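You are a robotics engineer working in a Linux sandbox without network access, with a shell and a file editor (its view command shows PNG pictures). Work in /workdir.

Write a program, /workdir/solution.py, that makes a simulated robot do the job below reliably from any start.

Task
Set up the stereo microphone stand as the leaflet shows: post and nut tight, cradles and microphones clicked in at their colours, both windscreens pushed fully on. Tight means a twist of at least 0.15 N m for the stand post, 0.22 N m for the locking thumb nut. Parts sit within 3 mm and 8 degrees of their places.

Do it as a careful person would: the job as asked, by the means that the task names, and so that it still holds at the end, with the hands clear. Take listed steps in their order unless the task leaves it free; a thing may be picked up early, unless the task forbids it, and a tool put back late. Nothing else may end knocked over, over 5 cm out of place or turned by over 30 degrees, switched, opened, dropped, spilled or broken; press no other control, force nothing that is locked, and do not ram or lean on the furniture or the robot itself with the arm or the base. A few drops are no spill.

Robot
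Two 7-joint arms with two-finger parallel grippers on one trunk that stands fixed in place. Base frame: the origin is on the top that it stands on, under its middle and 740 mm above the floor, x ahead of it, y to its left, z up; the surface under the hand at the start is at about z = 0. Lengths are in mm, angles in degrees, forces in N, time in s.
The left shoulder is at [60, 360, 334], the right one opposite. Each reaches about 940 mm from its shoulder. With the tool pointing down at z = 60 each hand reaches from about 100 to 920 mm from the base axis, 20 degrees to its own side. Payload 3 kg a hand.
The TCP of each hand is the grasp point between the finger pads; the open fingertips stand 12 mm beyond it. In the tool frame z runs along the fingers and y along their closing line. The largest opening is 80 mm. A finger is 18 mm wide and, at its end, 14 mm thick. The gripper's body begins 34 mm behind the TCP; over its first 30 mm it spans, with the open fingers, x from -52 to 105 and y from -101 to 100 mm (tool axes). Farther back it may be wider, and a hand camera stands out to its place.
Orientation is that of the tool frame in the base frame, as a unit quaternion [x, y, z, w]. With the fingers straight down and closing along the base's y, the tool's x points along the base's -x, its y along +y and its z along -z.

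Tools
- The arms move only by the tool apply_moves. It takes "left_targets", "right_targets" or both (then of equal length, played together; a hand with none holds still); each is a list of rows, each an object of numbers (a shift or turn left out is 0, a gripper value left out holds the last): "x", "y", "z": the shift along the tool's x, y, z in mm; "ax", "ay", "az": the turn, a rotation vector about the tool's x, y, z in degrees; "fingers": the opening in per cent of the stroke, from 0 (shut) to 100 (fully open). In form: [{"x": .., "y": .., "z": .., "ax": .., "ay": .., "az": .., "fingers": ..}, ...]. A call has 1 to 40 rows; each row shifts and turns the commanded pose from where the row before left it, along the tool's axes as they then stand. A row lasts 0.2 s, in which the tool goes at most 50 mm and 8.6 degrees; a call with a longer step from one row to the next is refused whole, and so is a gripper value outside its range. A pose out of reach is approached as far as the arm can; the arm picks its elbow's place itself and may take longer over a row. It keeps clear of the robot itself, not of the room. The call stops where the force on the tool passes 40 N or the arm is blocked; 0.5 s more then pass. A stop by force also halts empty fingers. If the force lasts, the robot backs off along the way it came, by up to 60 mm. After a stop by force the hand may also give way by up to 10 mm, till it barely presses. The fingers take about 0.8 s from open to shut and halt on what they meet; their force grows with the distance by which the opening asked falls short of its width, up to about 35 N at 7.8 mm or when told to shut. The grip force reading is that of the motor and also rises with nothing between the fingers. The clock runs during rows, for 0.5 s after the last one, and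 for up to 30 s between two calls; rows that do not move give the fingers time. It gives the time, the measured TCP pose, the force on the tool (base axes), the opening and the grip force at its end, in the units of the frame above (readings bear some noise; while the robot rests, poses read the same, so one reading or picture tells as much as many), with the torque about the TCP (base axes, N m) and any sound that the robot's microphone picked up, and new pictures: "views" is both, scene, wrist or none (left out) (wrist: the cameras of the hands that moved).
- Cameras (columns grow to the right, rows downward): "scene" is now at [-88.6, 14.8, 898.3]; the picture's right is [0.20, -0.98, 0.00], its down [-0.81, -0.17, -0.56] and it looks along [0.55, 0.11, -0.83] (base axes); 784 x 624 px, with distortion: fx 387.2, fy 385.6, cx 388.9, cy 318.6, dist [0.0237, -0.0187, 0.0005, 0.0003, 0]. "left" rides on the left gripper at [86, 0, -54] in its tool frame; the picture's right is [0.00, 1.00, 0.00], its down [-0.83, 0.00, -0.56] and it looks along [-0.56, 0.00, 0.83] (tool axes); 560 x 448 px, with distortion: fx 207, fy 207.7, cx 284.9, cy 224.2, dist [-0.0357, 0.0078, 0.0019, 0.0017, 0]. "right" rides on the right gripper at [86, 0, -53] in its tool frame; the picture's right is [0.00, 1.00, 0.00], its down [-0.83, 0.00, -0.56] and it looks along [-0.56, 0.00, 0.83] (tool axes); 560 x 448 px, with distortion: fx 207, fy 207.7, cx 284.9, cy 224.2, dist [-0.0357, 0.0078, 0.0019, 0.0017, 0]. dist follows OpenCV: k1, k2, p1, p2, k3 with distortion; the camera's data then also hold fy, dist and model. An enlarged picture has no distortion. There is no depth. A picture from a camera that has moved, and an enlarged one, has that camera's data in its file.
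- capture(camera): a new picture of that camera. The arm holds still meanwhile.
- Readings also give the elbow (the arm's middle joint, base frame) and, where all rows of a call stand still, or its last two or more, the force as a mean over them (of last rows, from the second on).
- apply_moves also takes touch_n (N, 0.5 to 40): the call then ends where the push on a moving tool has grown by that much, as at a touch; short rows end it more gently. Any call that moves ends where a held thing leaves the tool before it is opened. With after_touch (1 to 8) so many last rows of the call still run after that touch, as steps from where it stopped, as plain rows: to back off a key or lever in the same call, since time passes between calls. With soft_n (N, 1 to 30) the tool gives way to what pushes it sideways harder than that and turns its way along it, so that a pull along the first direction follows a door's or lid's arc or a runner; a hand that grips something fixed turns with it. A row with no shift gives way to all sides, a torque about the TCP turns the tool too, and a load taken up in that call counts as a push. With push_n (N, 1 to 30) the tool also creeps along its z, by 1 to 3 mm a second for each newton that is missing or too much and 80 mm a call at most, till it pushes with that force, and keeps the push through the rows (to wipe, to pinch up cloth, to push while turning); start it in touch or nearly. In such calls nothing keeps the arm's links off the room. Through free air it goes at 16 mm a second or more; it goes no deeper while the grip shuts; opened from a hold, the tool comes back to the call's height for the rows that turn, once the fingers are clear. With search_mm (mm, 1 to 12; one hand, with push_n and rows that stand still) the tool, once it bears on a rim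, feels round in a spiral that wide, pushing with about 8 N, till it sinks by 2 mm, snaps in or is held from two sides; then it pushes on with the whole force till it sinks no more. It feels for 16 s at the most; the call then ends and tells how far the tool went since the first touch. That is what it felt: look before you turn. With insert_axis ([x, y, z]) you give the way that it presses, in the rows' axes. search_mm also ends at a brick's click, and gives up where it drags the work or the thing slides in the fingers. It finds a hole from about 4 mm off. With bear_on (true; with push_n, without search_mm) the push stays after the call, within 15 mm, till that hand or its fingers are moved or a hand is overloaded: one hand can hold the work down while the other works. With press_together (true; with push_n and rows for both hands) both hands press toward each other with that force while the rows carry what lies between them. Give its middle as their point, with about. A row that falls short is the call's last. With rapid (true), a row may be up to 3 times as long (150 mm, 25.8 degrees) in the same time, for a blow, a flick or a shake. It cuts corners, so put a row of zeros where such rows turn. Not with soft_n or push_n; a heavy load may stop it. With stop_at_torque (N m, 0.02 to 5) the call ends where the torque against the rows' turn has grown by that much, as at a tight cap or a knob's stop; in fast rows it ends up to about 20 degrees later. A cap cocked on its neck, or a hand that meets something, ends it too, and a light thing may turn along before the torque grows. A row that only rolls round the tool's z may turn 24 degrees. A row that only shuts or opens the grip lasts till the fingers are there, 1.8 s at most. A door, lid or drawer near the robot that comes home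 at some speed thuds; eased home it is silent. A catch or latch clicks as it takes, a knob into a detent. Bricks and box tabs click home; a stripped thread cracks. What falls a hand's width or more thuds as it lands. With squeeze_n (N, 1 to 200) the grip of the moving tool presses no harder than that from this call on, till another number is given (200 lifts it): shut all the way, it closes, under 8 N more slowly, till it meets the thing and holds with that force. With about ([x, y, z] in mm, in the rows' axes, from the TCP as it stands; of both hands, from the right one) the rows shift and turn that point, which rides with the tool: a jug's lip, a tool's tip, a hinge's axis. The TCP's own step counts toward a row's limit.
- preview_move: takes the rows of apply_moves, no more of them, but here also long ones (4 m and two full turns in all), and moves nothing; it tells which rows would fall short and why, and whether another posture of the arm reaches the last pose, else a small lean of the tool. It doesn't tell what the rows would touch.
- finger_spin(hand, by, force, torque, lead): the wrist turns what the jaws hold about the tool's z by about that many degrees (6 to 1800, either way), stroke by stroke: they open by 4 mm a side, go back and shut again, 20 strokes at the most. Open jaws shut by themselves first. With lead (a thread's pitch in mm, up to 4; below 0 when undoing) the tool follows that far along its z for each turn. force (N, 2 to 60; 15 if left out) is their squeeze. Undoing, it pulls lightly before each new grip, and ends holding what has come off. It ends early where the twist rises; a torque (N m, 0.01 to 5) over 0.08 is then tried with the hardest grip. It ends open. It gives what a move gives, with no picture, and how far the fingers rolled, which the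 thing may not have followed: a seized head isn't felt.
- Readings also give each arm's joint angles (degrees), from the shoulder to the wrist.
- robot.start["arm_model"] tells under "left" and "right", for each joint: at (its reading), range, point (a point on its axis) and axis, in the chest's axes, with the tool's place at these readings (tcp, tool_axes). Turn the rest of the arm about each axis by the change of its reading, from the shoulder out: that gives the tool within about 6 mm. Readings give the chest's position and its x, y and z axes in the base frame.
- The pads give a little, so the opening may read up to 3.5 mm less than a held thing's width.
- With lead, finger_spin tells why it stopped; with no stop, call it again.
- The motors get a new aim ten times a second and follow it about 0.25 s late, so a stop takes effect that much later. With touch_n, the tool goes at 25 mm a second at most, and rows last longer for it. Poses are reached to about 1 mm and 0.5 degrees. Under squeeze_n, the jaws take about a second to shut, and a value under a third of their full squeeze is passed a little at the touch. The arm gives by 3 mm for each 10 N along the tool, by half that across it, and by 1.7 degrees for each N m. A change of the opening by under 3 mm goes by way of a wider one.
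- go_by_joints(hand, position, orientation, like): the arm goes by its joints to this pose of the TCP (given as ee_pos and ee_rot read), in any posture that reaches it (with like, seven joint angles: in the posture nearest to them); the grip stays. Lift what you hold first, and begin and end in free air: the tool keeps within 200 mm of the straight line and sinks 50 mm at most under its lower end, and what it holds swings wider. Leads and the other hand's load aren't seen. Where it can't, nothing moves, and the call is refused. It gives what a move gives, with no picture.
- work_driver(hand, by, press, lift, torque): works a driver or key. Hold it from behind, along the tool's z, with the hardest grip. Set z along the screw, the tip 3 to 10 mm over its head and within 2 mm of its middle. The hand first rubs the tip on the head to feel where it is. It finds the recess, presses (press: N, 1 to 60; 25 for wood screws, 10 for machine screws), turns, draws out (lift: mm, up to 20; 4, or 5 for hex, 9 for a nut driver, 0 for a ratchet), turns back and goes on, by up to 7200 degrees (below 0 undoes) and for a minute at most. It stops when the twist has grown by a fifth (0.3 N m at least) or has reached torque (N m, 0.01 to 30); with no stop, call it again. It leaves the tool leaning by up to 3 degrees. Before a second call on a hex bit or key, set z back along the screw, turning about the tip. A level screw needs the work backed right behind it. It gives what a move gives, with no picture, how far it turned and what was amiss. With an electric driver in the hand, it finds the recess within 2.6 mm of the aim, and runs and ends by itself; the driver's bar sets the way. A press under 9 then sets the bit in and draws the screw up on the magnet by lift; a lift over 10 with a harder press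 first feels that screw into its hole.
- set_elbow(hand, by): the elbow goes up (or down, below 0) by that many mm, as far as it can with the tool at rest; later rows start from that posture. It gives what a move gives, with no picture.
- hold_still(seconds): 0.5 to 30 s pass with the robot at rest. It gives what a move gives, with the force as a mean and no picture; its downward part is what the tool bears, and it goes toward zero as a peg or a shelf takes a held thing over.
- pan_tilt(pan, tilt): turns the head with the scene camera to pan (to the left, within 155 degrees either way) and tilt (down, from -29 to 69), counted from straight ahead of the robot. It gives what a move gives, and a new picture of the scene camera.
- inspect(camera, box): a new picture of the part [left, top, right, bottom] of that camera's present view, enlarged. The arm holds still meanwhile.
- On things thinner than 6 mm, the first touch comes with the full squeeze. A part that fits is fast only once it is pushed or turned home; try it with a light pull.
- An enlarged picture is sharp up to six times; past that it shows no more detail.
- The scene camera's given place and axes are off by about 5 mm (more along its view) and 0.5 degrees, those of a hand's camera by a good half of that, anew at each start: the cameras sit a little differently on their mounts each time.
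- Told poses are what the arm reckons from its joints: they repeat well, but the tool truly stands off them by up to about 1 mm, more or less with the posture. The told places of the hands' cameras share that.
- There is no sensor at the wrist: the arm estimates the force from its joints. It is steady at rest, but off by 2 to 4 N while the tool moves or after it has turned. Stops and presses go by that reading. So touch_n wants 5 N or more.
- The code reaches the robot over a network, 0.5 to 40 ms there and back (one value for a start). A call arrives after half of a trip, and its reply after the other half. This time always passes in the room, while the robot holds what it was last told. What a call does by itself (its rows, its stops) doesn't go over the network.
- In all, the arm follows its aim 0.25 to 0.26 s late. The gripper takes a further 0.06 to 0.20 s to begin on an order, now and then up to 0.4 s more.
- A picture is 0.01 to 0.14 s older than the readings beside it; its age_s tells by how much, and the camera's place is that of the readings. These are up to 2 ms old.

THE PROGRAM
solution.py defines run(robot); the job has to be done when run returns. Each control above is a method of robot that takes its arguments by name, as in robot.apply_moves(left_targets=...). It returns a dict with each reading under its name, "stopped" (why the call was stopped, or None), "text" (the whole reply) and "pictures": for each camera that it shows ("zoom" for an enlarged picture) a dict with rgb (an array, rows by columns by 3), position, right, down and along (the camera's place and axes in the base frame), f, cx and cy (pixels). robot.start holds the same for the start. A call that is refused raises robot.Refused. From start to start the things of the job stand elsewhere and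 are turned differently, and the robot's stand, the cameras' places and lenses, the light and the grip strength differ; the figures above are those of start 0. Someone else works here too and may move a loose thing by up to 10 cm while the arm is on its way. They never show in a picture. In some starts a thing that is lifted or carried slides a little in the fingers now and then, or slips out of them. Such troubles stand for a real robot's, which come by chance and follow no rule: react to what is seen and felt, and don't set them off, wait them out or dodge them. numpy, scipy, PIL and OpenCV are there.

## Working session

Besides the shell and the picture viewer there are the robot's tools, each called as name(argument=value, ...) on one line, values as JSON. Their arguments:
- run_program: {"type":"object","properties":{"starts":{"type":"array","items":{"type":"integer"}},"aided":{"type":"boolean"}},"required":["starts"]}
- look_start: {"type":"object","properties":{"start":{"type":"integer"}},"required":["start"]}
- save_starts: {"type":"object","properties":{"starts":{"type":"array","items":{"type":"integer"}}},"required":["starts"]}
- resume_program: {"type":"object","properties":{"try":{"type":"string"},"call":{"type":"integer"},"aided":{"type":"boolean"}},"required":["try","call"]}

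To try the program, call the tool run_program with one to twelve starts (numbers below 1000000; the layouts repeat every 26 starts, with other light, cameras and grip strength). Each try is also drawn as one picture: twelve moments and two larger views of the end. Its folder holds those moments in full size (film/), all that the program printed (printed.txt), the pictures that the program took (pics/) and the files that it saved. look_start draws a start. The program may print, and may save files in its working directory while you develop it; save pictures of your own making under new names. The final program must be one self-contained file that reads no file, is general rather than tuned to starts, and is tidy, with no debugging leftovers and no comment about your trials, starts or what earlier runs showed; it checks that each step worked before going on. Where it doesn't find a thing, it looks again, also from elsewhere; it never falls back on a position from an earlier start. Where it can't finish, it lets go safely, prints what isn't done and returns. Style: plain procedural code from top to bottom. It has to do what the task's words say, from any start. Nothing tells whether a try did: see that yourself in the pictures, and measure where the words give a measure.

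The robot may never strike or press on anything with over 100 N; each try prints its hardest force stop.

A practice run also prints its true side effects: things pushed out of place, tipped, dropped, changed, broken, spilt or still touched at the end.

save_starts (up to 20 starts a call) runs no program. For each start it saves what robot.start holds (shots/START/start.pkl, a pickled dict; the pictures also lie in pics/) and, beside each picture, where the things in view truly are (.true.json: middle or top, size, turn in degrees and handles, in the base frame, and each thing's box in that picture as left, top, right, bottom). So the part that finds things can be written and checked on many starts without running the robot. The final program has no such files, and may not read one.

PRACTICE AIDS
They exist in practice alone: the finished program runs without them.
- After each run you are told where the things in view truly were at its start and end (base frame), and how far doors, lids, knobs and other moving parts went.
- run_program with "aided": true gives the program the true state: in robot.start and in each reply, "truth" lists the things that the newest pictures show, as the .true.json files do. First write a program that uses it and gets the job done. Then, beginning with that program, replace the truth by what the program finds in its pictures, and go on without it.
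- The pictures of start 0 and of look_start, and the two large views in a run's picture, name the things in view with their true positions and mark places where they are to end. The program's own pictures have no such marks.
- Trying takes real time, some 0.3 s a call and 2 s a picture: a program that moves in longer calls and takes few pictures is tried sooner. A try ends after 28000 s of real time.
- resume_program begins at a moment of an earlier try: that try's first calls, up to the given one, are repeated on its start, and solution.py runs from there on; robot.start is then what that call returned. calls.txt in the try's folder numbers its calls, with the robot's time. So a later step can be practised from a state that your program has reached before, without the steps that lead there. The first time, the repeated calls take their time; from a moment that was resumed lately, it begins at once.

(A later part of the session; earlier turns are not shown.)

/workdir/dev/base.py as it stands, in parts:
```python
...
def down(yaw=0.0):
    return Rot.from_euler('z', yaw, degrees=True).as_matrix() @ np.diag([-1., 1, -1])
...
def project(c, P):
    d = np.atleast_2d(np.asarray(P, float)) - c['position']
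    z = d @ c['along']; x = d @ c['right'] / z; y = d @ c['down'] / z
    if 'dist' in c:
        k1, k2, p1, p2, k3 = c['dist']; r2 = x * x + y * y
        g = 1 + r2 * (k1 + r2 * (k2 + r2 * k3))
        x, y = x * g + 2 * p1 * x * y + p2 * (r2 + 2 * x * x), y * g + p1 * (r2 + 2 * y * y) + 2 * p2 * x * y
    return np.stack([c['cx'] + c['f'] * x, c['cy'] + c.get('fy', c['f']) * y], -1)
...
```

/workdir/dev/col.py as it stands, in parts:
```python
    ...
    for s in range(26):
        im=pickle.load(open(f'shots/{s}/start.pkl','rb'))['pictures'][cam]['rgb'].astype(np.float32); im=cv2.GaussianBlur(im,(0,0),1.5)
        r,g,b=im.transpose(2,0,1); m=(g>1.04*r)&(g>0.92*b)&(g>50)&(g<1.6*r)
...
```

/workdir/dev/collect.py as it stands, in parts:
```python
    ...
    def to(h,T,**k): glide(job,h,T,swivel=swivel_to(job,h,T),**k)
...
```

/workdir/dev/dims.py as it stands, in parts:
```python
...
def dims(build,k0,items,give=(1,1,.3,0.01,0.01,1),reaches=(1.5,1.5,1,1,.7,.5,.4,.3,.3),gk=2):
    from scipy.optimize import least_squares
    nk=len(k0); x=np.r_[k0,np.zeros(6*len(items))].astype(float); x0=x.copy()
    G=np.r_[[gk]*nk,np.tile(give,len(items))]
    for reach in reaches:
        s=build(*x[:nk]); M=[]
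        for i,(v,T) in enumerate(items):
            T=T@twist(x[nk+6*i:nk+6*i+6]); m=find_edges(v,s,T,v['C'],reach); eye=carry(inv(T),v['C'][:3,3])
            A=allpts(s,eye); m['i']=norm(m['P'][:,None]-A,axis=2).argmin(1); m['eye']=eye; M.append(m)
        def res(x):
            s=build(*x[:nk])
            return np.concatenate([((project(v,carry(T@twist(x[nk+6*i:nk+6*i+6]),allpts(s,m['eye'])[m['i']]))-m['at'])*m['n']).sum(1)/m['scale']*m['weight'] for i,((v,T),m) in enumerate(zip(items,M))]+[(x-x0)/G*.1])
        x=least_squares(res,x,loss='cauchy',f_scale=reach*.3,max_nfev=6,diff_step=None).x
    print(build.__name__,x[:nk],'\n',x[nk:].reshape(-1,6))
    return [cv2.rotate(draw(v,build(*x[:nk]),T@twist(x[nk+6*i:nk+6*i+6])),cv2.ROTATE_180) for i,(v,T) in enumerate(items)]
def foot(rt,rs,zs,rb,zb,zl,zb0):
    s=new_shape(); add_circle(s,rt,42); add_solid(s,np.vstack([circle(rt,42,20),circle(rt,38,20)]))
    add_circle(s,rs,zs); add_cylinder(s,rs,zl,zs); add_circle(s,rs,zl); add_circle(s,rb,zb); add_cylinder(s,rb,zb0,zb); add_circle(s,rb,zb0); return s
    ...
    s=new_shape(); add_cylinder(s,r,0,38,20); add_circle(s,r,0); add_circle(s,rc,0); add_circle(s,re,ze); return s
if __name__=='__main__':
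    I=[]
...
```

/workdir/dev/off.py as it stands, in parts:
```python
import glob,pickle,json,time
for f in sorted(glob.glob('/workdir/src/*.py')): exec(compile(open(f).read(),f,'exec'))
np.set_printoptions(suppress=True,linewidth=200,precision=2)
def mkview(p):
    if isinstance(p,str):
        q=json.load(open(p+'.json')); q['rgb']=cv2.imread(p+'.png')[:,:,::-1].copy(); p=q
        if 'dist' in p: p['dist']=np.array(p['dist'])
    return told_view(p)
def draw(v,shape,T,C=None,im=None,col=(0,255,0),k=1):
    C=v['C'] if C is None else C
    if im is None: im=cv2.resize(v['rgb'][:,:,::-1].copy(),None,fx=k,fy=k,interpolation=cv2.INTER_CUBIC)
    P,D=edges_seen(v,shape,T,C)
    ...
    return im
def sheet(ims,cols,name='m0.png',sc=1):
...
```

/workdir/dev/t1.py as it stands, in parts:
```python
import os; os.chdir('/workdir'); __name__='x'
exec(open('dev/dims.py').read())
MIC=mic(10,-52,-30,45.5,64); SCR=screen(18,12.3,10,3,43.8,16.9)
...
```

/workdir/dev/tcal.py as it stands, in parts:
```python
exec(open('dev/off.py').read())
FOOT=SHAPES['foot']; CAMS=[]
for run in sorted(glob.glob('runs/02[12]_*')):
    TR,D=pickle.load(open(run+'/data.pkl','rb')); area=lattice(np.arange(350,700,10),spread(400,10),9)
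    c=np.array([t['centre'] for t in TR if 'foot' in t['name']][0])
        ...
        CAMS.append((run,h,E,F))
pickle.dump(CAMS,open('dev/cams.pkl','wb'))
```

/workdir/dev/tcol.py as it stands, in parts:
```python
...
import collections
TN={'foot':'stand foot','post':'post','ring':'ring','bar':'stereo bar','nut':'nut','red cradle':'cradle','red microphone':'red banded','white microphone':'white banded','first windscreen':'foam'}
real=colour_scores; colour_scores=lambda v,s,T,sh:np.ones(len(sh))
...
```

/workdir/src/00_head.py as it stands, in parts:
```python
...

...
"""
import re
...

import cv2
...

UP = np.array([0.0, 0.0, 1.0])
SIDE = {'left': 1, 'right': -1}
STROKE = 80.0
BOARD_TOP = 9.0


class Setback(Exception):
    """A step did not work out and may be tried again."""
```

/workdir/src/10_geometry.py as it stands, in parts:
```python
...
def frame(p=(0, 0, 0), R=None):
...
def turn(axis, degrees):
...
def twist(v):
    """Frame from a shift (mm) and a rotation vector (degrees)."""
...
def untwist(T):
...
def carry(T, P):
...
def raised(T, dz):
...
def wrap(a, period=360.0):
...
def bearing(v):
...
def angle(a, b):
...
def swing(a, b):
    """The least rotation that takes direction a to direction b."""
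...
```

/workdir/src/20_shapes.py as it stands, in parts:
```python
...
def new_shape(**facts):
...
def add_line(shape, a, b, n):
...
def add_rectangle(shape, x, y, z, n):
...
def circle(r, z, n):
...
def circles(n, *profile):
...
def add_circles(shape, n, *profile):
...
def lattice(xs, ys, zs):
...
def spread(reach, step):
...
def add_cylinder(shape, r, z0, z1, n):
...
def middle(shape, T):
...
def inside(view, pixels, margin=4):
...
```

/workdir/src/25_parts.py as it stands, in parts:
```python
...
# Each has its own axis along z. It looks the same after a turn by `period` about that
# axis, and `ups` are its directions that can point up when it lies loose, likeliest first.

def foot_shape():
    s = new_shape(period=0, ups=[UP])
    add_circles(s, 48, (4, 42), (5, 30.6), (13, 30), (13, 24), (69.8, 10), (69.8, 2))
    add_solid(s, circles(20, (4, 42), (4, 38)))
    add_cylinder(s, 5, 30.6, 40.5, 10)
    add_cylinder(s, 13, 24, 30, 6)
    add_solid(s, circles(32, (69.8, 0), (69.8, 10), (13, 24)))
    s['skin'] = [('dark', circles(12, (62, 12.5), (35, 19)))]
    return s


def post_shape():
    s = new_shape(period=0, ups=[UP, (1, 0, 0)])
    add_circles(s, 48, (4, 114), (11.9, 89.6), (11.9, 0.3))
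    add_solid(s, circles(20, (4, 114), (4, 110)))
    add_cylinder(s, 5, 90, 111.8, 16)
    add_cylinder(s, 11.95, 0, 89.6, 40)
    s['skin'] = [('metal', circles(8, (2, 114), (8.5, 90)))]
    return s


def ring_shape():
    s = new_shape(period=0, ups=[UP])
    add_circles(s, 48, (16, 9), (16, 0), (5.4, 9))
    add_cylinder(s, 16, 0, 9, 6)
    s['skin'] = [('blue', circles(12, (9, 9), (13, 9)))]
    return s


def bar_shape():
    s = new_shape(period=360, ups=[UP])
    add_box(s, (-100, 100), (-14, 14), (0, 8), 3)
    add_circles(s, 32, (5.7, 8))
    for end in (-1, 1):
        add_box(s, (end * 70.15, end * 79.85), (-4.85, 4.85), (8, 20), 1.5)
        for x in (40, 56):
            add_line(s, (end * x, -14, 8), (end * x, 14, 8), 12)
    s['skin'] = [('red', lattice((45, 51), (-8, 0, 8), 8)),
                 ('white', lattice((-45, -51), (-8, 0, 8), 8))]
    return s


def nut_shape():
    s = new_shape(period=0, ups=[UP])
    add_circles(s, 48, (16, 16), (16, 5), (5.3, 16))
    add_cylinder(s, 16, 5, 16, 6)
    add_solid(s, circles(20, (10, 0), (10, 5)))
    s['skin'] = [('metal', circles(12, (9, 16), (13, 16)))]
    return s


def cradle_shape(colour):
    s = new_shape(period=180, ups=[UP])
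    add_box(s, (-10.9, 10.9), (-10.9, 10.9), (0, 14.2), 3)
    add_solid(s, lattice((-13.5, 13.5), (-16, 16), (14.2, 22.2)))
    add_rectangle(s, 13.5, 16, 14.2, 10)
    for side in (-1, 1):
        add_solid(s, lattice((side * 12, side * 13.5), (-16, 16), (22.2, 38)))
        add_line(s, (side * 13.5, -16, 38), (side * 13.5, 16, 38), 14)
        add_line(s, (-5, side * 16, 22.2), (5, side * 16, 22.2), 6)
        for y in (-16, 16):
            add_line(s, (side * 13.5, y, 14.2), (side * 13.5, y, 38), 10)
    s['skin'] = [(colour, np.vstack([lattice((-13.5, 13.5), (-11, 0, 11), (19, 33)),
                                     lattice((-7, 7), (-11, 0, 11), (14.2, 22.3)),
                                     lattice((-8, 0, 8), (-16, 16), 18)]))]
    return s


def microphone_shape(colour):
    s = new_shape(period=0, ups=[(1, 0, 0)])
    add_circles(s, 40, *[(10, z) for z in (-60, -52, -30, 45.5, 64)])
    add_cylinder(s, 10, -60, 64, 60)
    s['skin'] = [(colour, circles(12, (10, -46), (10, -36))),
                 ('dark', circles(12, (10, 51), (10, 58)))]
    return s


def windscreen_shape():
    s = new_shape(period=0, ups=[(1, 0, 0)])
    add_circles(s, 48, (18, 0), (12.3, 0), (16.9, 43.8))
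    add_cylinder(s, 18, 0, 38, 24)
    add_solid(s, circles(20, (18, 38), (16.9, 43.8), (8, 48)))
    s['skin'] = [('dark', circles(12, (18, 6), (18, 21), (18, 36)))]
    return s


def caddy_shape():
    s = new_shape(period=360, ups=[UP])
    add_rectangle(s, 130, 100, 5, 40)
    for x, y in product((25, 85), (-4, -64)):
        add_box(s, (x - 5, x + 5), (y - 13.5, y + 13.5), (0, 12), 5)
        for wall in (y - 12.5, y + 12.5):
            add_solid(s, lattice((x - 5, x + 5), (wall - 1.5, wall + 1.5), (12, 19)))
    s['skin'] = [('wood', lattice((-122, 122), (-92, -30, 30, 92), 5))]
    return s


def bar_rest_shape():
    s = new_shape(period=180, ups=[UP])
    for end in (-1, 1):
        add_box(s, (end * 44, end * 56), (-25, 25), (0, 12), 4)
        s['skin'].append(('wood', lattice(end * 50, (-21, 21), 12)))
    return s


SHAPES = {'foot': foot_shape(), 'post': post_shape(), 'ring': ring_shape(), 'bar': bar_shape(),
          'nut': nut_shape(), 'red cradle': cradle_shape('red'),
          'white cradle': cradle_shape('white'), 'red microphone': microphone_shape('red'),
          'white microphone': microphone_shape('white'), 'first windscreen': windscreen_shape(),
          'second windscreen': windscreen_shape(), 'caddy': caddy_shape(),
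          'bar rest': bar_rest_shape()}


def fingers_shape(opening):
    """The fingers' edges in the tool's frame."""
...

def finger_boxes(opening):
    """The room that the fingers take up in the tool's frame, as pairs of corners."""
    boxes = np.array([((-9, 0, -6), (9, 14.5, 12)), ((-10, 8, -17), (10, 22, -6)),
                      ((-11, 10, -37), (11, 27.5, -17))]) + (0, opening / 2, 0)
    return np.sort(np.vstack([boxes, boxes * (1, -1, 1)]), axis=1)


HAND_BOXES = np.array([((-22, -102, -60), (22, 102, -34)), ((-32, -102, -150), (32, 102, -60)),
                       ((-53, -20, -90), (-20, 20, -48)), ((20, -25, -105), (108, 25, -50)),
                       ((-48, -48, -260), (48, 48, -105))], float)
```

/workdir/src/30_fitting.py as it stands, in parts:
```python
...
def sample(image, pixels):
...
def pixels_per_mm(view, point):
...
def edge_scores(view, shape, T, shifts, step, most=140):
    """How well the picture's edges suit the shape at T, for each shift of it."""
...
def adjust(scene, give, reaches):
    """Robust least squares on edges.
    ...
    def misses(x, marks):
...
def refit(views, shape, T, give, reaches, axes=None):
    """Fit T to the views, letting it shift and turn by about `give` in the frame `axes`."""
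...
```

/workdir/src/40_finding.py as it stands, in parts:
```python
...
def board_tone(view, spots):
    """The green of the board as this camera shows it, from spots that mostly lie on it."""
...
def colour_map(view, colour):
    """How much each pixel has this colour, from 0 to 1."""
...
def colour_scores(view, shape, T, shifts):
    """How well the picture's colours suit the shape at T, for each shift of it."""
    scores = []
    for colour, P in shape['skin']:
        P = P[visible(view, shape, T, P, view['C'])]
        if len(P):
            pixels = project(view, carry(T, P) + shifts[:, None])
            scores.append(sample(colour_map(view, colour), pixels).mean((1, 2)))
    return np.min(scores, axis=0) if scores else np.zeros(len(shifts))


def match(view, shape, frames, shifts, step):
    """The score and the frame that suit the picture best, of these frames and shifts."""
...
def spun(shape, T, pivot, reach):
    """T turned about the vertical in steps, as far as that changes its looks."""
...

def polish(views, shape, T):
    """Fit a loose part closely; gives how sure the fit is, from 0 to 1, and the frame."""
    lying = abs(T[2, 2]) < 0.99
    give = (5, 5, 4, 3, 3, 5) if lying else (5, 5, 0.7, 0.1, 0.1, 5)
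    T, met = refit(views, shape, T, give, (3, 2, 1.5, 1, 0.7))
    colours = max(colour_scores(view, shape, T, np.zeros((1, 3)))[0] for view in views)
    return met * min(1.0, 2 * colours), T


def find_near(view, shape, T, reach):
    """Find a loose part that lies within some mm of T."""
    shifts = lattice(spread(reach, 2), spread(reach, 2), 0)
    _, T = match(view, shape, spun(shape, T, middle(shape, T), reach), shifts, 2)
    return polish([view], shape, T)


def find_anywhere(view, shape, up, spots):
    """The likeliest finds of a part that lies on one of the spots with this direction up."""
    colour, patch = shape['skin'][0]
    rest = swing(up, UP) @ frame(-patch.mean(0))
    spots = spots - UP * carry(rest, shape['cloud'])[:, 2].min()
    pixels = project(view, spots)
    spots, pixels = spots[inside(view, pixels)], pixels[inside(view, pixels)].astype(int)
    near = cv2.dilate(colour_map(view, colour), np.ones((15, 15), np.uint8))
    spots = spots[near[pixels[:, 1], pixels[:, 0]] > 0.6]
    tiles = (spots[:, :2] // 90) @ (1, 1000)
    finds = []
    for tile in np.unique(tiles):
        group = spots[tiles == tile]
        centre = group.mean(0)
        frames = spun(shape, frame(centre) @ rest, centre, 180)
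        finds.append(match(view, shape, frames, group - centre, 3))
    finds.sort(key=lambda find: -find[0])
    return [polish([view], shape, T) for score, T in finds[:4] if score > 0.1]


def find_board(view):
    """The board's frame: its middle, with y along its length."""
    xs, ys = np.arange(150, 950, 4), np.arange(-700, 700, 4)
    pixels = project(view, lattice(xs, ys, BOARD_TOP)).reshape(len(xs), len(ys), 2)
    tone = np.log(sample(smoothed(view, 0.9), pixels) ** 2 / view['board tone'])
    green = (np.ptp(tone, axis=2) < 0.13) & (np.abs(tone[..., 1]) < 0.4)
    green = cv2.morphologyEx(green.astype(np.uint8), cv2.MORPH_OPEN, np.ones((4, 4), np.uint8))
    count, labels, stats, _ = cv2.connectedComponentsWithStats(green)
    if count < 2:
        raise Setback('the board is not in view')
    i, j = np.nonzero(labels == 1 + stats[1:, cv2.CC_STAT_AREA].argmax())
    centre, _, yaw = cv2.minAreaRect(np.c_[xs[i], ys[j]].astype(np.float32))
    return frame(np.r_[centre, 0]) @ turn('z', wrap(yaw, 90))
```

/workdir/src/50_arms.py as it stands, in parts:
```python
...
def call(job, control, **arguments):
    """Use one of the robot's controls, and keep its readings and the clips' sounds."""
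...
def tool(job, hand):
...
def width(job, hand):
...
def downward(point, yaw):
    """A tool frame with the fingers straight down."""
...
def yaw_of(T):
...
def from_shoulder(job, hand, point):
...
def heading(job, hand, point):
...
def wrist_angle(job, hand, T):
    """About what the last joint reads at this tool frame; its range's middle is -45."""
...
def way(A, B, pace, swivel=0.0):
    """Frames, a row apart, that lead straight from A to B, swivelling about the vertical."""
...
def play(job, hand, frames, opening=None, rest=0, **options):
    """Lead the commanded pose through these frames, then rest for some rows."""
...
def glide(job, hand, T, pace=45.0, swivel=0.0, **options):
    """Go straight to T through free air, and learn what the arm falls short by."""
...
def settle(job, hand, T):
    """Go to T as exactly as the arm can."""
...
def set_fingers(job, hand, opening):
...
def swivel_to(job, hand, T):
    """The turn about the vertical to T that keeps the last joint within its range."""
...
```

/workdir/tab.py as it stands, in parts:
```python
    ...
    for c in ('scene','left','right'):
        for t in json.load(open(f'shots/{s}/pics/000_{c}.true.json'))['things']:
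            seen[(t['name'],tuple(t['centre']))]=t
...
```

```bash
cd /workdir && cat > dev/dims2.py <<'EOF'
src=open('dev/dims.py').read(); exec(src[:src.index('def foot(')].replace("print(build.__name__,x[:nk],'\\n',x[nk:].reshape(-1,6))","print(build.__name__,x[:nk],x[nk:].reshape(-1,6).mean(0),x[nk:].reshape(-1,6).std(0))"))
CAMS={(r,h):(E,F) for r,h,E,F in pickle.load(open('dev/cams.pkl','rb'))}
DATA={r:pickle.load(open(r+'/data.pkl','rb')) for r in sorted(glob.glob('runs/02[12]_*'))}
def views(tag):
    for r,(TR,D) in DATA.items():
        for d in D:
            if d[0]==tag:
                E,F=CAMS[r,d[1]]; v=mkview(d[4]); v['C']=frame((0,0,9-F[2,3]))@v['C']@E; yield v,frame(np.r_[F[:2,3],9]),TR
def foot(r1,z1,r2,z2):
    s=new_shape(); add_circles(s,48,(4,42),(13,30),(r1,z1),(r2,z2)); add_solid(s,circles(48,(r2,0),(r2,z2),(r1,z1),(13,24))); return s
def stud(rt,rs,zl,rb,zb,zb0):
    s=new_shape(); add_circles(s,48,(rt,42),(rs,zl),(rb,zb),(rb,zb0)); add_solid(s,circles(20,(rt,42),(rt,38))); add_cylinder(s,rs,zl,40.5,10); add_cylinder(s,rb,zb0,zb,6); return s
def caddy(x0,x1,y0,y1,l,w,h,wi,zf):
    s=new_shape(); add_rectangle(s,130,100,5,40)
    for x,y in product((x0,x1),(y0,y1)):
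        for g in (-1,1):
            add_line(s,(x-l,y+g*w,h),(x+l,y+g*w,h),5); add_line(s,(x-l,y+g*w,5),(x-l,y+g*w,h),5); add_line(s,(x-l,y+g*wi,h),(x+l,y+g*wi,h),5)
            add_line(s,(x+g*l,y-8,zf),(x+g*l,y+8,zf),6)
        add_line(s,(x-l,y-w,5),(x-l,y+w,5),8)
    return s
def screen(r,rc,z1,r1,z2,r2):
    s=new_shape(); add_circles(s,48,(r,0),(rc,0),(r1,z1),(r2,z2)); s['flanks'].append((r,0,38,24)); add_solid(s,circles(48,(r,0),(r,39),(r1,z1),(r2,z2))); return s
def add_solid(shape,corners): shape['solids'].append(np.unique(ConvexHull(corners).equations.round(5),axis=0))
if __name__=='__main__':
    I=[]; FV=[(v,F) for v,F,_ in views('foot')]
    I+=dims(foot,[68,12,70,9],FV[0::4][:8],give=(.5,.5,.5,.01,.01,.01),reaches=(2,2,1.5,1,1))[:2]
    I+=dims(stud,[4,5,30.6,13,30,24],FV[2::4][:8]+FV[1::4][:4],give=(.5,.5,.3,.01,.01,.01),reaches=(.7,.5,.3,.3))[:1]
    CV=[(v,frame(np.r_[t['centre'][:2],9])@turn('z',t['yaw']-90)) for v,F,TR in list(views('banded'))[::2] for t in TR if 'caddy' in t['name']]
    I+=dims(caddy,[25,85,-4,-64,5,13.5,19,12,12],CV,give=(1,1,.3,.01,.01,.5),reaches=(2,2,1.5,1,1))[:3]
    WV=[(v,frame(t['centre'])@turn('z',t['yaw']-90)@turn('y',90)@frame((0,0,-24))) for v,F,TR in views('foam') for t in TR if 'foam' in t['name']][:10]
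    I+=dims(screen,[18,12.3,43.8,16.9,47,13],WV,give=(.3,1,1,.5,.01,.01),reaches=(2,2,1.5,1,1))[:2]
    I=[cv2.resize(i[80:360,100:460],None,fx=1.5,fy=1.5,interpolation=cv2.INTER_CUBIC) if k>2 else i for k,i in enumerate(I)]
    sheet(I,4,sc=.85)
EOF
python3 dev/dims2.py
```

```text
foot [69.77  9.8  69.77  9.8 ] [-0.33  0.02  0.29  0.    0.07 -0.  ] [0.39 0.2  0.58 0.01 0.15 0.  ]
stud [ 4.02  5.01 30.64 13.   29.92 23.97] [ 0.07  0.01 -0.   -0.    0.04  0.  ] [0.19 0.19 0.33 0.   0.13 0.  ]
caddy [ 24.98  85.78  -3.76 -63.91   4.93  12.03  18.79  12.04  12.52] [ 0.18  0.07 -1.27 -0.03  0.    0.02] [0.42 1.12 0.38 0.08 0.01 0.27]
screen [17.84 11.67 44.41 15.34 45.34 13.32] [-0.   -0.23 -0.16 -0.36  0.01 -0.  ] [0.38 0.69 0.27 0.21 0.   0.  ]
```

View /workdir/m0.png

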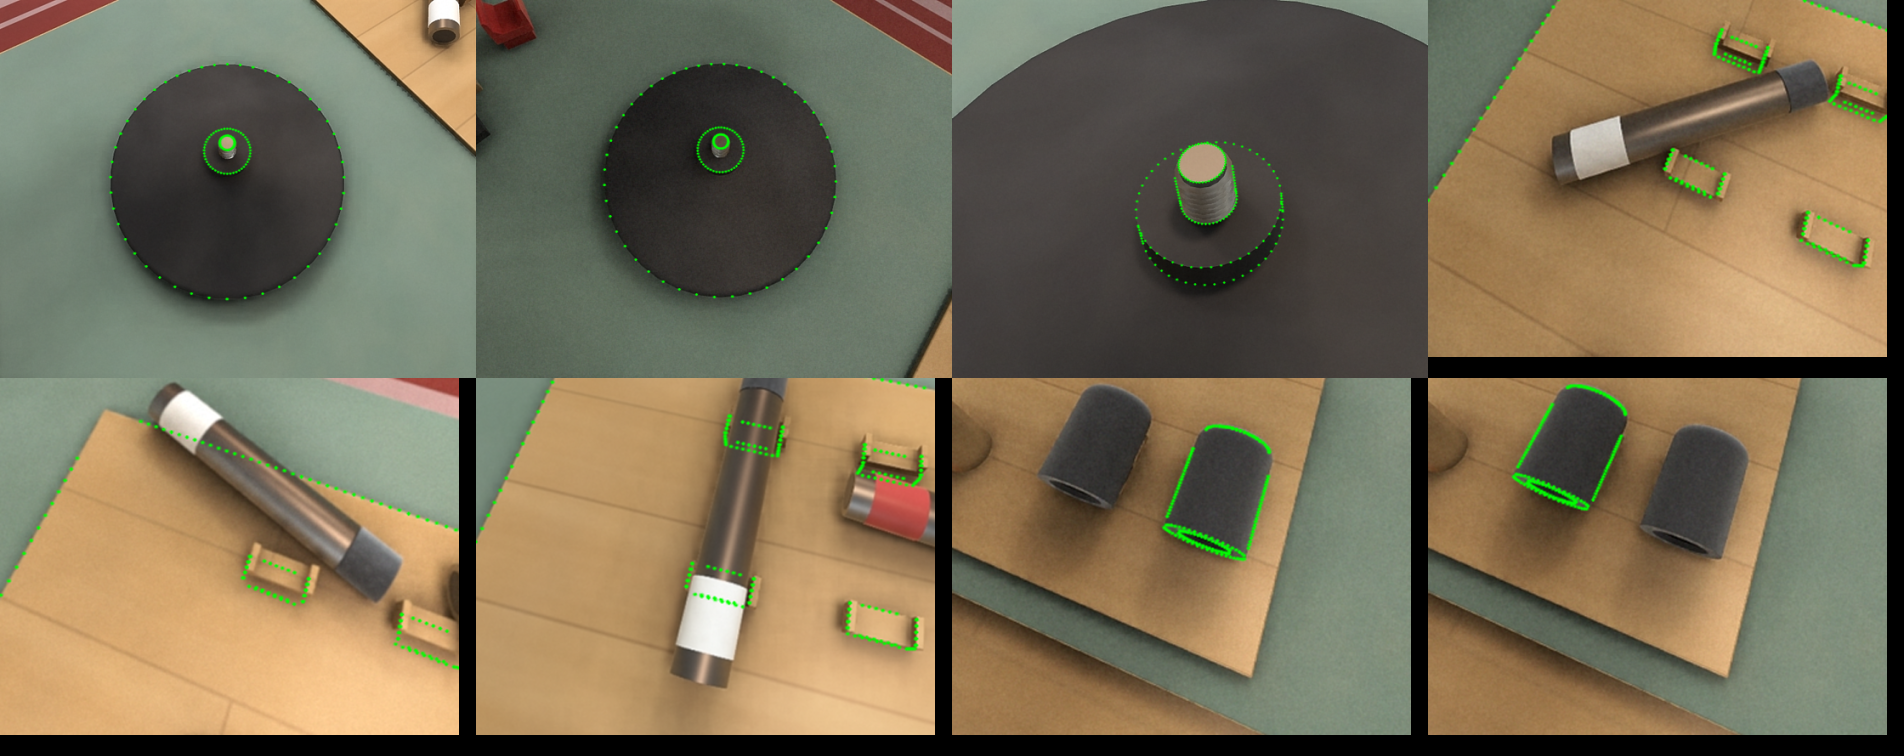

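```bash
cd /workdir && python3 - <<'EOF'
s=open('src/25_parts.py').read()
s=s.replace('''# axis, and `ups` are its directions that can point up when it lies loose, likeliest first.

''','''# axis, and `ups` are its directions that can point up when it lies loose, likeliest first.
# A grip is a cost, the width between the fingers and the tool's frame in the part's frame.

def grips(across, z, pitches, cost=0.0, spin=0):
    return [(cost, across, frame(UP * z) @ turn('z', spin) @ turn('y', 180 + pitch))
            for pitch in pitches]


''')
s=s.replace("(69.8, 10), (69.8, 2))","(69.8, 9.8), (69.8, 2))")
s=s.replace("""(8.5, 90)))]
""","""(8.5, 90)))]
    s['grips'] = grips(23.5, 84, [0]) + grips(23.5, 78, (-45, -30, 30, 45), 2)
""")
s=s.replace("""(13, 9)))]
""","""(13, 9)))]
    s['grips'] = grips(32, 13.2, [0]) + grips(32, 15, (-30, -15, 15, 30), 2)
""")
s=s.replace("""(-8, 0, 8), 8))]
""","""(-8, 0, 8), 8))]
    s['grips'] = grips(28, 13.5, [0]) + grips(28, 13.5, [0], spin=180)
""")
s=s.replace("""(13, 16)))]
""","""(13, 16)))]
    s['grips'] = grips(31.5, 15, [0]) + grips(31.5, 17, (-30, -15, 15, 30), 4)
""")
s=s.replace("""(-16, 16), 18)]))]
""","""(-16, 16), 18)]))]
    s['grips'] = grips(27, 28, spread(45, 15), spin=90) + grips(32, 23, [0], 4)
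""")
s=s.replace("""(10, 58)))]
""","""(10, 58)))]
    s['grips'] = [(cost, across, G @ frame((0, 0, -3)))
                  for z in (-52, -46, -40, -34, -29, 29, 34, 40, 46, 52)
                  for cost, across, G in grips(20, z, (-105, -90, -75, 75, 90, 105), abs(z) / 8)]
""")
s=s.replace("""(18, 36)))]
""","""(18, 36)))]
    s['grips'] = [(cost, across, G @ frame((0, 0, -3)))
                  for cost, across, G in grips(36, 26, (45, 75, 90))]
""")
s=s.replace("add_circles(s, 48, (18, 0), (12.3, 0), (16.9, 43.8))\n    add_cylinder(s, 18, 0, 38, 24)","add_circles(s, 48, (17.9, 0), (12.3, 0), (16.9, 43.8))\n    add_cylinder(s, 17.9, 0, 38, 24)")
s=s.replace("add_rectangle(s, 130, 100, 5, 40)","add_rectangle(s, 129.5, 99.5, 5, 60)")
a=s.index("def bar_rest_shape"); b=s.index("SHAPES =")
s=s[:a]+s[b:]
s=s.replace(""", 'caddy': caddy_shape(),
          'bar rest': bar_rest_shape()}
""",""", 'caddy': caddy_shape()}

# For each part: what it sits on, its frame there, and how far it slides on to get there.
IN_CRADLE = frame((0, 0, 32.5), [[0, -1, 0], [0, 0, -1], [1, 0, 0]])
SEATS = {'post': ('foot', frame(UP * 30), 12), 'ring': ('post', frame(UP * 90), 24),
         'bar': ('post', frame(UP * 99), 15), 'nut': ('post', frame(UP * 107), 7),
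         'red cradle': ('bar', frame((75, 0, 9)), 11),
         'white cradle': ('bar', frame((-75, 0, 9)), 11),
         'red microphone': ('red cradle', IN_CRADLE, 13),
         'white microphone': ('white cradle', IN_CRADLE, 13),
         'first windscreen': ('red microphone', frame(UP * 32), 32),
         'second windscreen': ('white microphone', frame(UP * 32), 32)}

# For each thread: the twist that counts as tight (N m), and its length. The pitch is common.
THREADS = {'post': (0.15, 4.8), 'nut': (0.22, 6.2)}
PITCH = 1.5
""")
a=s.index("def finger_boxes")
s=s[:a]+'''def finger_boxes(opening):
    """The room that the fingers need as they come in, as pairs of corners in the tool's frame."""
    boxes = np.array([((-9, 0, -37), (9, 14.5, 12)), ((-10, 8, -37), (10, 22, -8)),
                      ((-11, 10, -37), (11, 27.5, -18))]) + (0, opening / 2, 0)
    return np.sort(np.vstack([boxes, boxes * (1, -1, 1)]), axis=1)


# The same for the gripper's body, its back, its camera and the wrist.
HAND_BOXES = np.array([((-22, -102, -200), (22, 102, -34)), ((-32, -102, -200), (32, 102, -60)),
                       ((-53, -20, -150), (0, 20, -48)), ((0, -25, -150), (108, 25, -50)),
                       ((-48, -48, -280), (48, 48, -105))], float)


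def shape_of(boxes):
    return dict(solids=[np.c_[np.vstack([-np.eye(3), np.eye(3)]), np.r_[low, -high]]
                        for low, high in boxes])


'''
open('src/25_parts.py','w').write(s)

s=open('src/40_finding.py').read()
s=s.replace('''    scores = []
    for colour, P in shape['skin']:''','''    if view['board tone'] is None:
        return np.ones(len(shifts))
    scores = []
    for colour, P in shape['skin']:''')
a=s.index("def polish"); b=s.index("def find_near")
s=s[:a]+'''def share_in_view(view, shape, T):
    return inside(view, project(view, carry(T, shape['points']))).mean()


def polish(views, shape, T):
    """Fit a loose part closely; gives how sure the fit is, from 0 to 1, and the frame."""
    afar = norm(views[0]['C'][:3, 3] - T[:3, 3]) > 600
    give = (5, 5, 0.2, 0.3, 0.3, 5) if afar else (5, 5, 4, 3, 3, 5)
    T, met = refit(views, shape, T, give, (3, 2, 1.5, 1, 0.7))
    colours = max(colour_scores(view, shape, T, np.zeros((1, 3)))[0] for view in views)
    return met * min(1.0, 2 * colours), T


'''+s[b:]
s=s.replace('''    return [polish([view], shape, T) for score, T in finds[:4] if score > 0.1]
''','''    frames = [T for score, T in finds if score > 0.1 and share_in_view(view, shape, T) > 0.8]
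    return [polish([view], shape, T) for T in frames[:4]]
''')
a=s.index("def find_board")
s=s[:a]+'''def find_slab(view, colour, area, reach):
    """The middle of the largest rectangle of this colour about a frame, with x along its length."""
    xs, ys = spread(reach[0], 4), spread(reach[1], 4)
    spots = carry(area, lattice(xs, ys, 0)).reshape(len(xs), len(ys), 3)
    mask = sample(colour_map(view, colour), project(view, spots))[..., 0] > 0.5
    mask = cv2.morphologyEx(mask.astype(np.uint8), cv2.MORPH_OPEN, np.ones((3, 3), np.uint8))
    count, labels, stats, _ = cv2.connectedComponentsWithStats(mask)
    if count < 2:
        raise Setback(f'no {colour} surface is in view')
    spots = spots[labels == 1 + stats[1:, cv2.CC_STAT_AREA].argmax()]
    centre, size, yaw = cv2.minAreaRect(spots[:, :2].astype(np.float32))
    return frame(np.r_[centre, area[2, 3]]) @ turn('z', yaw if size[0] > size[1] else yaw + 90)


'''
open('src/40_finding.py','w').write(s)
EOF
cat > src/55_cameras.py <<'EOF'
# ------------------------------------------------------------ taking pictures

def told_view(picture):
    axes = np.array([picture['right'], picture['down'], picture['along']]).T
    return dict(C=frame(picture['position'], Rot.from_matrix(axes).as_matrix()),
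                f=picture['f'], fy=picture.get('fy', picture['f']), cx=picture['cx'],
                cy=picture['cy'], dist=picture.get('dist'), rgb=picture['rgb'], screens=[])


def screens(job, camera):
    """What may hide an edge from this camera: the stand, the hands and what they hold."""
    things = [(SHAPES[name], job.place[name]) for name in job.stand]
    for hand in SIDE:
        T = tool(job, hand)
        things.append((shape_of(finger_boxes(width(job, hand))), T))
        if hand != camera:
            things.append((shape_of(HAND_BOXES), T))
        if hand in job.held:
            name, grip = job.held[hand]
            things.append((SHAPES[name], T @ inv(grip)))
    return [(shape, inv(T)) for shape, T in things]


def zoom(job, camera, points, margin, colours=True):
    """An enlarged picture of these points, with a margin in mm around them."""
    lens = dict(job.lens[camera])
    told = tool(job, camera) @ job.mount[camera] if camera in SIDE else lens['C']
    lens['C'] = told @ job.fix[camera]
    size = np.array(lens['rgb'].shape[1::-1])
    pixels = project(lens, points)
    pad = margin * pixels_per_mm(lens, points.mean(0))
    low, high = np.clip([pixels.min(0) - pad, pixels.max(0) + pad], 0, size)
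    half = size * max(((high - low) / size).max(), 1 / 6) / 2
    centre = np.clip((low + high) / 2, half, size - half)
    box = [int(v) for v in np.r_[centre - half, centre + half]]
    view = told_view(call(job, 'inspect', camera=camera, box=box)['pictures']['zoom'])
    view['C'] = frame(job.offset[camera]) @ view['C'] @ job.fix[camera]
    view['board tone'] = job.tone[camera] if colours else None
    view['screens'] = screens(job, camera)
    return view


def outline(job, name):
    return carry(job.place[name], SHAPES[name]['cloud'])


EOF
cat > src/60_planning.py <<'EOF'
# --------------------------------------------------- planning grips and ways

def ground(job, P):
    """The height of the table, the board, the caddy or the bar's rest under these points."""
    z = np.zeros(len(P))
    for T, half, top in ((job.board, (170, 405), 0), (job.place.get('caddy'), (132, 102), 5),
                         (job.bar_rest, (60, 29), 12)):
        if T is not None:
            z[(np.abs(carry(inv(T), P)[:, :2]) < half).all(1)] = BOARD_TOP + top
    return z


def obstacles(job, without=None):
    """Points on all things, and on the leaflet that leans back from the board's near edge."""
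    leaflet = job.board @ frame((-182, 0, 0)) @ turn('y', -30)
    return np.vstack([carry(leaflet, lattice(0, spread(300, 12), np.arange(0, 310, 12)))]
                     + [outline(job, name) for name in job.place if name != without])


def gap(boxes, T, cloud):
    """The least distance, up to 30 mm, from boxes in the frame T to the points."""
    P = carry(inv(T), cloud)
    P = P[((P > boxes[:, 0].min(0) - 30) & (P < boxes[:, 1].max(0) + 30)).all(1), None]
    outside = np.maximum(np.maximum(boxes[:, 0] - P, P - boxes[:, 1]), 0)
    return norm(outside, axis=2).min(initial=30.0)


def strain(job, hand, T):
    """How awkward a tool frame is for the arm; infinite beyond its range."""
    lean = angle(T[:3, 2], -UP)
    roll = wrist_angle(job, hand, T)
    reach = norm(from_shoulder(job, hand, carry(T, (0, 0, -207))))
    if lean > 65 or abs(roll + 45) > 148 - lean / 2 or not 180 < reach < 795:
        return np.inf
    return lean / 12 + abs(roll) / 150


def easiest(job, hand, name, T, grip, opening, cloud):
    """The cost and the tool frame of the best way to hold a part at T by this grip."""
    fingers = finger_boxes(opening)
    corners = np.vstack([lattice(*box.T) for box in np.vstack([fingers, HAND_BOXES + 3 * UP])])
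    spins = range(0, 360, SHAPES[name]['period'] or 15)
    options = [(strain(job, hand, X), X) for X in (T @ turn('z', a) @ grip for a in spins)]
    best = (np.inf, None)
    for cost, X in sorted(options, key=lambda option: option[0]):
        if cost >= best[0]:
            break
        P = carry(X, corners)
        lift = max(0.0, (ground(job, P) + 1.2 - P[:, 2]).max())
        X = raised(X, lift)
        room = np.array([gap(fingers, X, cloud), gap(HAND_BOXES, X, cloud)])
        if lift < 5.5 and room.min() > 0.3:
            cost += lift + ((10, 30) / np.minimum(room, (10, 30))).sum() - 2
            cost += sum(4 for F in job.bad_grips if norm(untwist(inv(F) @ X)) < 10)
            best = min(best, (cost, X), key=lambda option: option[0])
    return best


def plan_grip(job, hand, name, goal):
    """The cost, tool frame, opening and width of the best grip that also serves at the goal."""
    cloud = obstacles(job, name)
    best = (np.inf, None, None, None)
    for base, across, grip in sorted(SHAPES[name]['grips'], key=lambda grip: grip[0]):
        if base >= best[0] or gap(HAND_BOXES, grip, SHAPES[name]['cloud']) < 2:
            continue
        base += easiest(job, hand, name, goal, grip, across + 10, cloud)[0] / 3
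        for slack, extra in ((20, 0.0), (12, 0.7), (6, 2.5)):
            if base + extra < best[0]:
                cost, T = easiest(job, hand, name, job.place[name], grip, across + slack, cloud)
                if base + extra + cost < best[0]:
                    best = (base + extra + cost, T, across + slack, across)
    return best


def bulk(job, hand):
    """Boxes around the hand and what it holds."""
    boxes = [HAND_BOXES, [((-11, -68, -37), (11, 68, 12))]]
    if hand in job.held:
        name, grip = job.held[hand]
        P = carry(inv(grip), SHAPES[name]['cloud'])
        boxes.append([(P.min(0), P.max(0))])
    return np.vstack(boxes)


def headroom(job, hand, frames, room=15):
    """How far these tool frames have to be raised to be clear of everything."""
    boxes, cloud = bulk(job, hand), obstacles(job)
    for lift in range(0, 300, 15):
        if all(gap(boxes, raised(T, lift), cloud) > room for T in frames):
            return lift
    raise Setback(f'the {hand} hand has no clear way')


def travel(job, hand, T, opening=None, rest=0):
    """Go to T: up as far as needed, across and down."""
    swivel = swivel_to(job, hand, T)
    A, B = job.aim[hand], T
    if headroom(job, hand, way(A, B, 25, swivel)):
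        level = max(A[2, 3], B[2, 3])
        A, B = raised(A, level - A[2, 3]), raised(B, level - B[2, 3])
        lift = headroom(job, hand, way(A, B, 25, swivel))
        A, B = raised(A, lift), raised(B, lift)
    if A[2, 3] > job.aim[hand][2, 3] + 1:
        glide(job, hand, A)
    if B[2, 3] > T[2, 3] + 1:
        glide(job, hand, B, swivel=swivel, opening=opening)
        glide(job, hand, T, pace=35, rest=rest)
    else:
        glide(job, hand, T, swivel=swivel, opening=opening, rest=rest)


def park(job, hand):
    """Take the hand aside, out of the head camera's view of the board."""
    point = (450, 440 * SIDE[hand], 330)
    if norm(job.aim[hand][:3, 3] - point) > 10:
        travel(job, hand, downward(point, heading(job, hand, point)))


def overlook(job, hand, point):
    """Bring the hand's camera above a point."""
    T = downward(point + 160 * UP, heading(job, hand, point)) @ frame((-25, 0, 0))
    T = T @ frame((max(0.0, norm(from_shoulder(job, hand, T[:3, 3])) - 720), 0, 0))
    travel(job, hand, raised(T, headroom(job, hand, [T], 20)), opening=STROKE, rest=2)


EOF
cat > src/65_survey.py <<'EOF'
# ----------------------------------------------------- looking over the bench

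def nearest_hand(job, point):
    return min(SIDE, key=lambda hand: norm(from_shoulder(job, hand, point)))


def taken(job, name, T):
    """Whether another part is known to be where this one seems to be."""
    core = middle(SHAPES[name], T)
    P = core + 0.6 * (carry(T, SHAPES[name]['cloud'][::7]) - core)
    for other, where in job.place.items():
        if other != name and other != 'caddy':
            Q = carry(inv(where), P)
            within = [(Q @ s[:, :3].T + s[:, 3] < 0).all(1) for s in SHAPES[other]['solids']]
            if np.any(within, axis=0).mean() > 0.35:
                return True
    return False


def find_again(job, views, name, reach):
    """Look for a thing where it was last seen; gives its frame, or None."""
    shape, T = SHAPES[name], job.place[name]
    view = max(views, key=lambda view: share_in_view(view, shape, T))
    sure, T = find_near(view, shape, T, reach)
    return T if sure > SURE else None


def find_afresh(job, views, name):
    """Look for a part all over the board and beside it; gives its frame, or None."""
    shape = SHAPES[name]
    spots = carry(job.board, lattice(spread(195, 3), spread(560, 3), 0))
    on_rest = name == 'bar' and job.bar_rest is None
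    spots[:, 2] = BOARD_TOP + 12 if on_rest else ground(job, spots)
    best = (SURE, None)
    for up in shape['ups']:
        for view in views:
            for sure, T in find_anywhere(view, shape, up, spots):
                if sure > best[0] and not taken(job, name, T):
                    best = (sure, T)
        if best[0] > 0.75:
            break
    return best[1]


def head_views(job):
    for hand in SIDE:
        park(job, hand)
    thirds = [lattice((-190, 190), (y - 190, y + 190), (0, 40)) for y in (280, 0, -280)]
    return [zoom(job, 'scene', carry(job.board, third), 0) for third in thirds]


def hand_views(job):
    """Pictures of the whole board and its surroundings from the hands' cameras."""
    views = []
    for hand in SIDE:
        for x, y in ((0, 440), (-60, 260), (80, 260), (80, 80), (-60, 80)):
            point = carry(job.board, (x, y * SIDE[hand], 0))
            overlook(job, hand, point + 90 * UP)
            views.append(zoom(job, hand, point + circle(190, 0, 12), 0))
        park(job, hand)
    return views


def follow_stand(job, views):
    """Notice if the stand has been moved, and move what is known of it along."""
    bare = [dict(view, screens=[]) for view in views]
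    if find_again(job, views, 'foot', 10) is not None:
        return
    foot = find_afresh(job, bare, 'foot')
    if foot is not None:
        move = frame((foot - job.place['foot'])[:3, 3] * (1, 1, 0))
        if 'bar' in job.stand:
            bar = move @ job.place['bar']
            view = dict(zoom(job, 'scene', carry(bar, circle(120, 0, 12)), 0), screens=[])
            frames = spun(SHAPES['bar'], bar, bar[:3, 3], 180)
            found = match(view, SHAPES['bar'], frames, lattice(spread(6, 2), spread(6, 2), 0), 2)
            move = found[1] @ inv(job.place['bar'])
        for name in job.stand:
            job.place[name] = move @ job.place[name]


def survey(job, wanted):
    """Bring the places of all things up to date, and make sure of the wanted one."""
    views = head_views(job)
    loose = [name for name in SHAPES if name not in job.stand and name != 'caddy']
    for name in loose:
        T = find_again(job, views, name, 8) if name in job.place else None
        job.place.pop(name, None)
        if T is not None:
            job.place[name] = T
    if job.stand:
        follow_stand(job, views)
    for name in loose:
        T = job.place[name] if name in job.place else find_afresh(job, views, name)
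        if name == wanted and (T is None or job.misses.count(name) > 1):
            T = find_afresh(job, hand_views(job), name)
        if T is not None:
            job.place[name] = T
    if job.bar_rest is None:
        job.bar_rest = job.place.get('bar')
    if wanted not in job.place:
        raise Setback(f'the {wanted} is not to be seen')


def find_bench(job):
    """Find the board and the caddy, and learn how each camera shows the board's green."""
    for hand in SIDE:
        point = (450, 440 * SIDE[hand], 330)
        T = downward(point, heading(job, hand, point))
        glide(job, hand, T, swivel=swivel_to(job, hand, T), opening=STROKE)
    job.lens['scene'] = told_view(call(job, 'pan_tilt', pan=0, tilt=56)['pictures']['scene'])
    within_reach = lattice(np.arange(350, 700, 10), spread(400, 10), BOARD_TOP)
    job.tone = {camera: board_tone(lens, within_reach) for camera, lens in job.lens.items()}
    view = dict(job.lens['scene'], C=job.lens['scene']['C'] @ job.fix['scene'])
    view['board tone'] = job.tone['scene']
    board = find_slab(view, 'green', frame((550, 0, BOARD_TOP)), (400, 700))
    job.board = frame(board[:3, 3]) @ turn('z', wrap(bearing(board[:, 0]), 90))
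    caddy = raised(find_slab(view, 'wood', raised(job.board, 5), (156, 385)), -5)
    view = zoom(job, 'scene', carry(caddy, SHAPES['caddy']['points']), 20)
    finds = [find_near(view, SHAPES['caddy'], caddy @ turn('z', yaw), 10) for yaw in (0, 180)]
    job.place['caddy'] = max(finds, key=lambda find: find[0])[1]


def calibrate(job, hand):
    """Learn how a hand's camera sits, from the fingers and from four sides of the foot's stud."""
    foot, fingers = SHAPES['foot'], fingers_shape(STROKE)
    overlook(job, hand, middle(foot, job.place['foot']))
    T = tool(job, hand)
    tips = [zoom(job, hand, carry(T, lattice((-10, 10), (side * 36, side * 64), (-18, 10))), 0)
            for side in (-1, 1)]
    tips = [dict(view, screens=[]) for view in tips]
    shifts = lattice(spread(7, 0.7), spread(7, 0.7), spread(15, 1.4))
    scores = sum(edge_scores(v, fingers, T, -shifts @ v['C'][:3, :3].T, 0.8, 60) for v in tips)
    rough = frame(shifts[scores.argmax()])
    x, _ = adjust(lambda x: [(v, fingers, T, v['C'] @ rough @ twist(x)) for v in tips],
                  (3, 3, 3, 0.3, 0.3, 0.3), (1, 0.7, 0.5, 0.3, 0.2))
    job.fix[hand] = job.fix[hand] @ rough @ twist(x)
    tips = [dict(view, C=view['C'] @ rough @ twist(x)) for view in tips]

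    views = [zoom(job, hand, outline(job, 'foot'), 35)]
    sure, F = find_near(views[0], foot, job.place['foot'], 36)
    if sure < 0.4:
        raise Setback('the foot is not where it was')
    F = job.place['foot'] = frame(np.r_[F[:2, 3], BOARD_TOP])
    stud = carry(F, 33 * UP)
    for roll, pitch, ahead in ((70, 20, (0, 0, 90)), (-30, -12, (20, 25, 110)),
                               (-130, 15, (0, 0, 90))):
        yaw = heading(job, hand, stud) + SIDE[hand] * roll
        X = downward(stud, yaw) @ turn('y', pitch) @ inv(frame(ahead))
        travel(job, hand, raised(X, headroom(job, hand, [X], 20)), rest=2)
        views.append(zoom(job, hand, stud + circles(12, (14, -10), (6, 10)), 9))
    x, met = adjust(lambda x: [(v, fingers, T, v['C'] @ twist(x[:6])) for v in tips]
                    + [(v, foot, frame(x[6:]) @ F, v['C'] @ twist(x[:6])) for v in views],
                    (1, 1, 1, 0.3, 0.3, 0.3, 3, 3, 3), (2, 1.5, 1, 0.7, 0.5, 0.5))
    if met[:2].max() < 0.5 or np.median(met[2:]) < 0.5:
        raise Setback(f'the {hand} camera could not be calibrated')
    job.fix[hand] = job.fix[hand] @ twist(x[:6])
    return F[:3, 3] + x[6:]


def get_ready(job):
    """Find the bench, and make the three cameras agree on where the foot stands."""
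    find_bench(job)
    survey(job, 'foot')
    seen = {'scene': job.place['foot'][:3, 3]}
    for hand in SIDE:
        seen[hand] = calibrate(job, hand)
        park(job, hand)
    if norm(seen['left'] - seen['right']) > 6:
        raise Setback('the foot was moved')
    foot = np.r_[(seen['left'] + seen['right'])[:2] / 2, BOARD_TOP]
    for hand in SIDE:
        job.offset[hand] = job.offset[hand] + foot - seen[hand]
        job.aim[hand] = frame(foot - seen[hand]) @ job.aim[hand]
    C = job.lens['scene']['C'] @ job.fix['scene']
    job.fix['scene'] = job.fix['scene'] @ swing(*carry(inv(C), [seen['scene'], foot]))
    job.place, job.stand, job.bar_rest = {'foot': frame(foot)}, ['foot'], None
    find_bench(job)


EOF
sed -i 's/^BOARD_TOP = 9.0/BOARD_TOP = 9.0\nSURE = 0.55/' src/00_head.py
cat > src/70_handling.py <<'EOF'
# ------------------------------------------------------------ handling parts

def seat_of(job, name):
    base, seat, _ = SEATS[name]
    return job.place[base] @ seat


def rested(job, name, T):
    """T stood upright and on the ground, where it nearly is so."""
    pivot = frame(middle(SHAPES[name], T))
    if angle(T[:3, 2], UP) < 3.5:
        T = pivot @ swing(T[:3, 2], UP) @ inv(pivot) @ T
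        drop = ground(job, T[None, :3, 3])[0] - T[2, 3]
        T = raised(T, drop) if abs(drop) < 2.5 else T
    return T


def look_down_on(job, hand, name):
    """Measure a loose part and its neighbours from above."""
    overlook(job, hand, middle(SHAPES[name], job.place[name]))
    view = zoom(job, hand, outline(job, name), 55)
    T = find_again(job, [view], name, 18)
    if T is None:
        del job.place[name]
        job.misses.append(name)
        raise Setback(f'the {name} is not where it was')
    job.place[name] = T
    for other in set(job.place) - set(job.stand) - {name}:
        if share_in_view(view, SHAPES[other], job.place[other]) > 0.3:
            T, met = refit([view], SHAPES[other], job.place[other], (4, 4, 0.2, 0, 0, 1),
                           (6, 5, 4, 3, 2, 1))
            if met > 0.4:
                job.place[other] = T
    return view


def close_on(job, hand, T, across):
    """Come in along the fingers to T, and shut them on something of this width."""
    try:
        glide(job, hand, T @ frame((0, 0, -4)), pace=5, touch_n=12)
        settle(job, hand, T)
        opening = width(job, hand)
        set_fingers(job, hand, 0)
        if not -3.5 < width(job, hand) - across < 1.5:
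            set_fingers(job, hand, opening)
            raise Setback('the fingers did not close on the part alone')
    except Setback:
        job.bad_grips.append(T)
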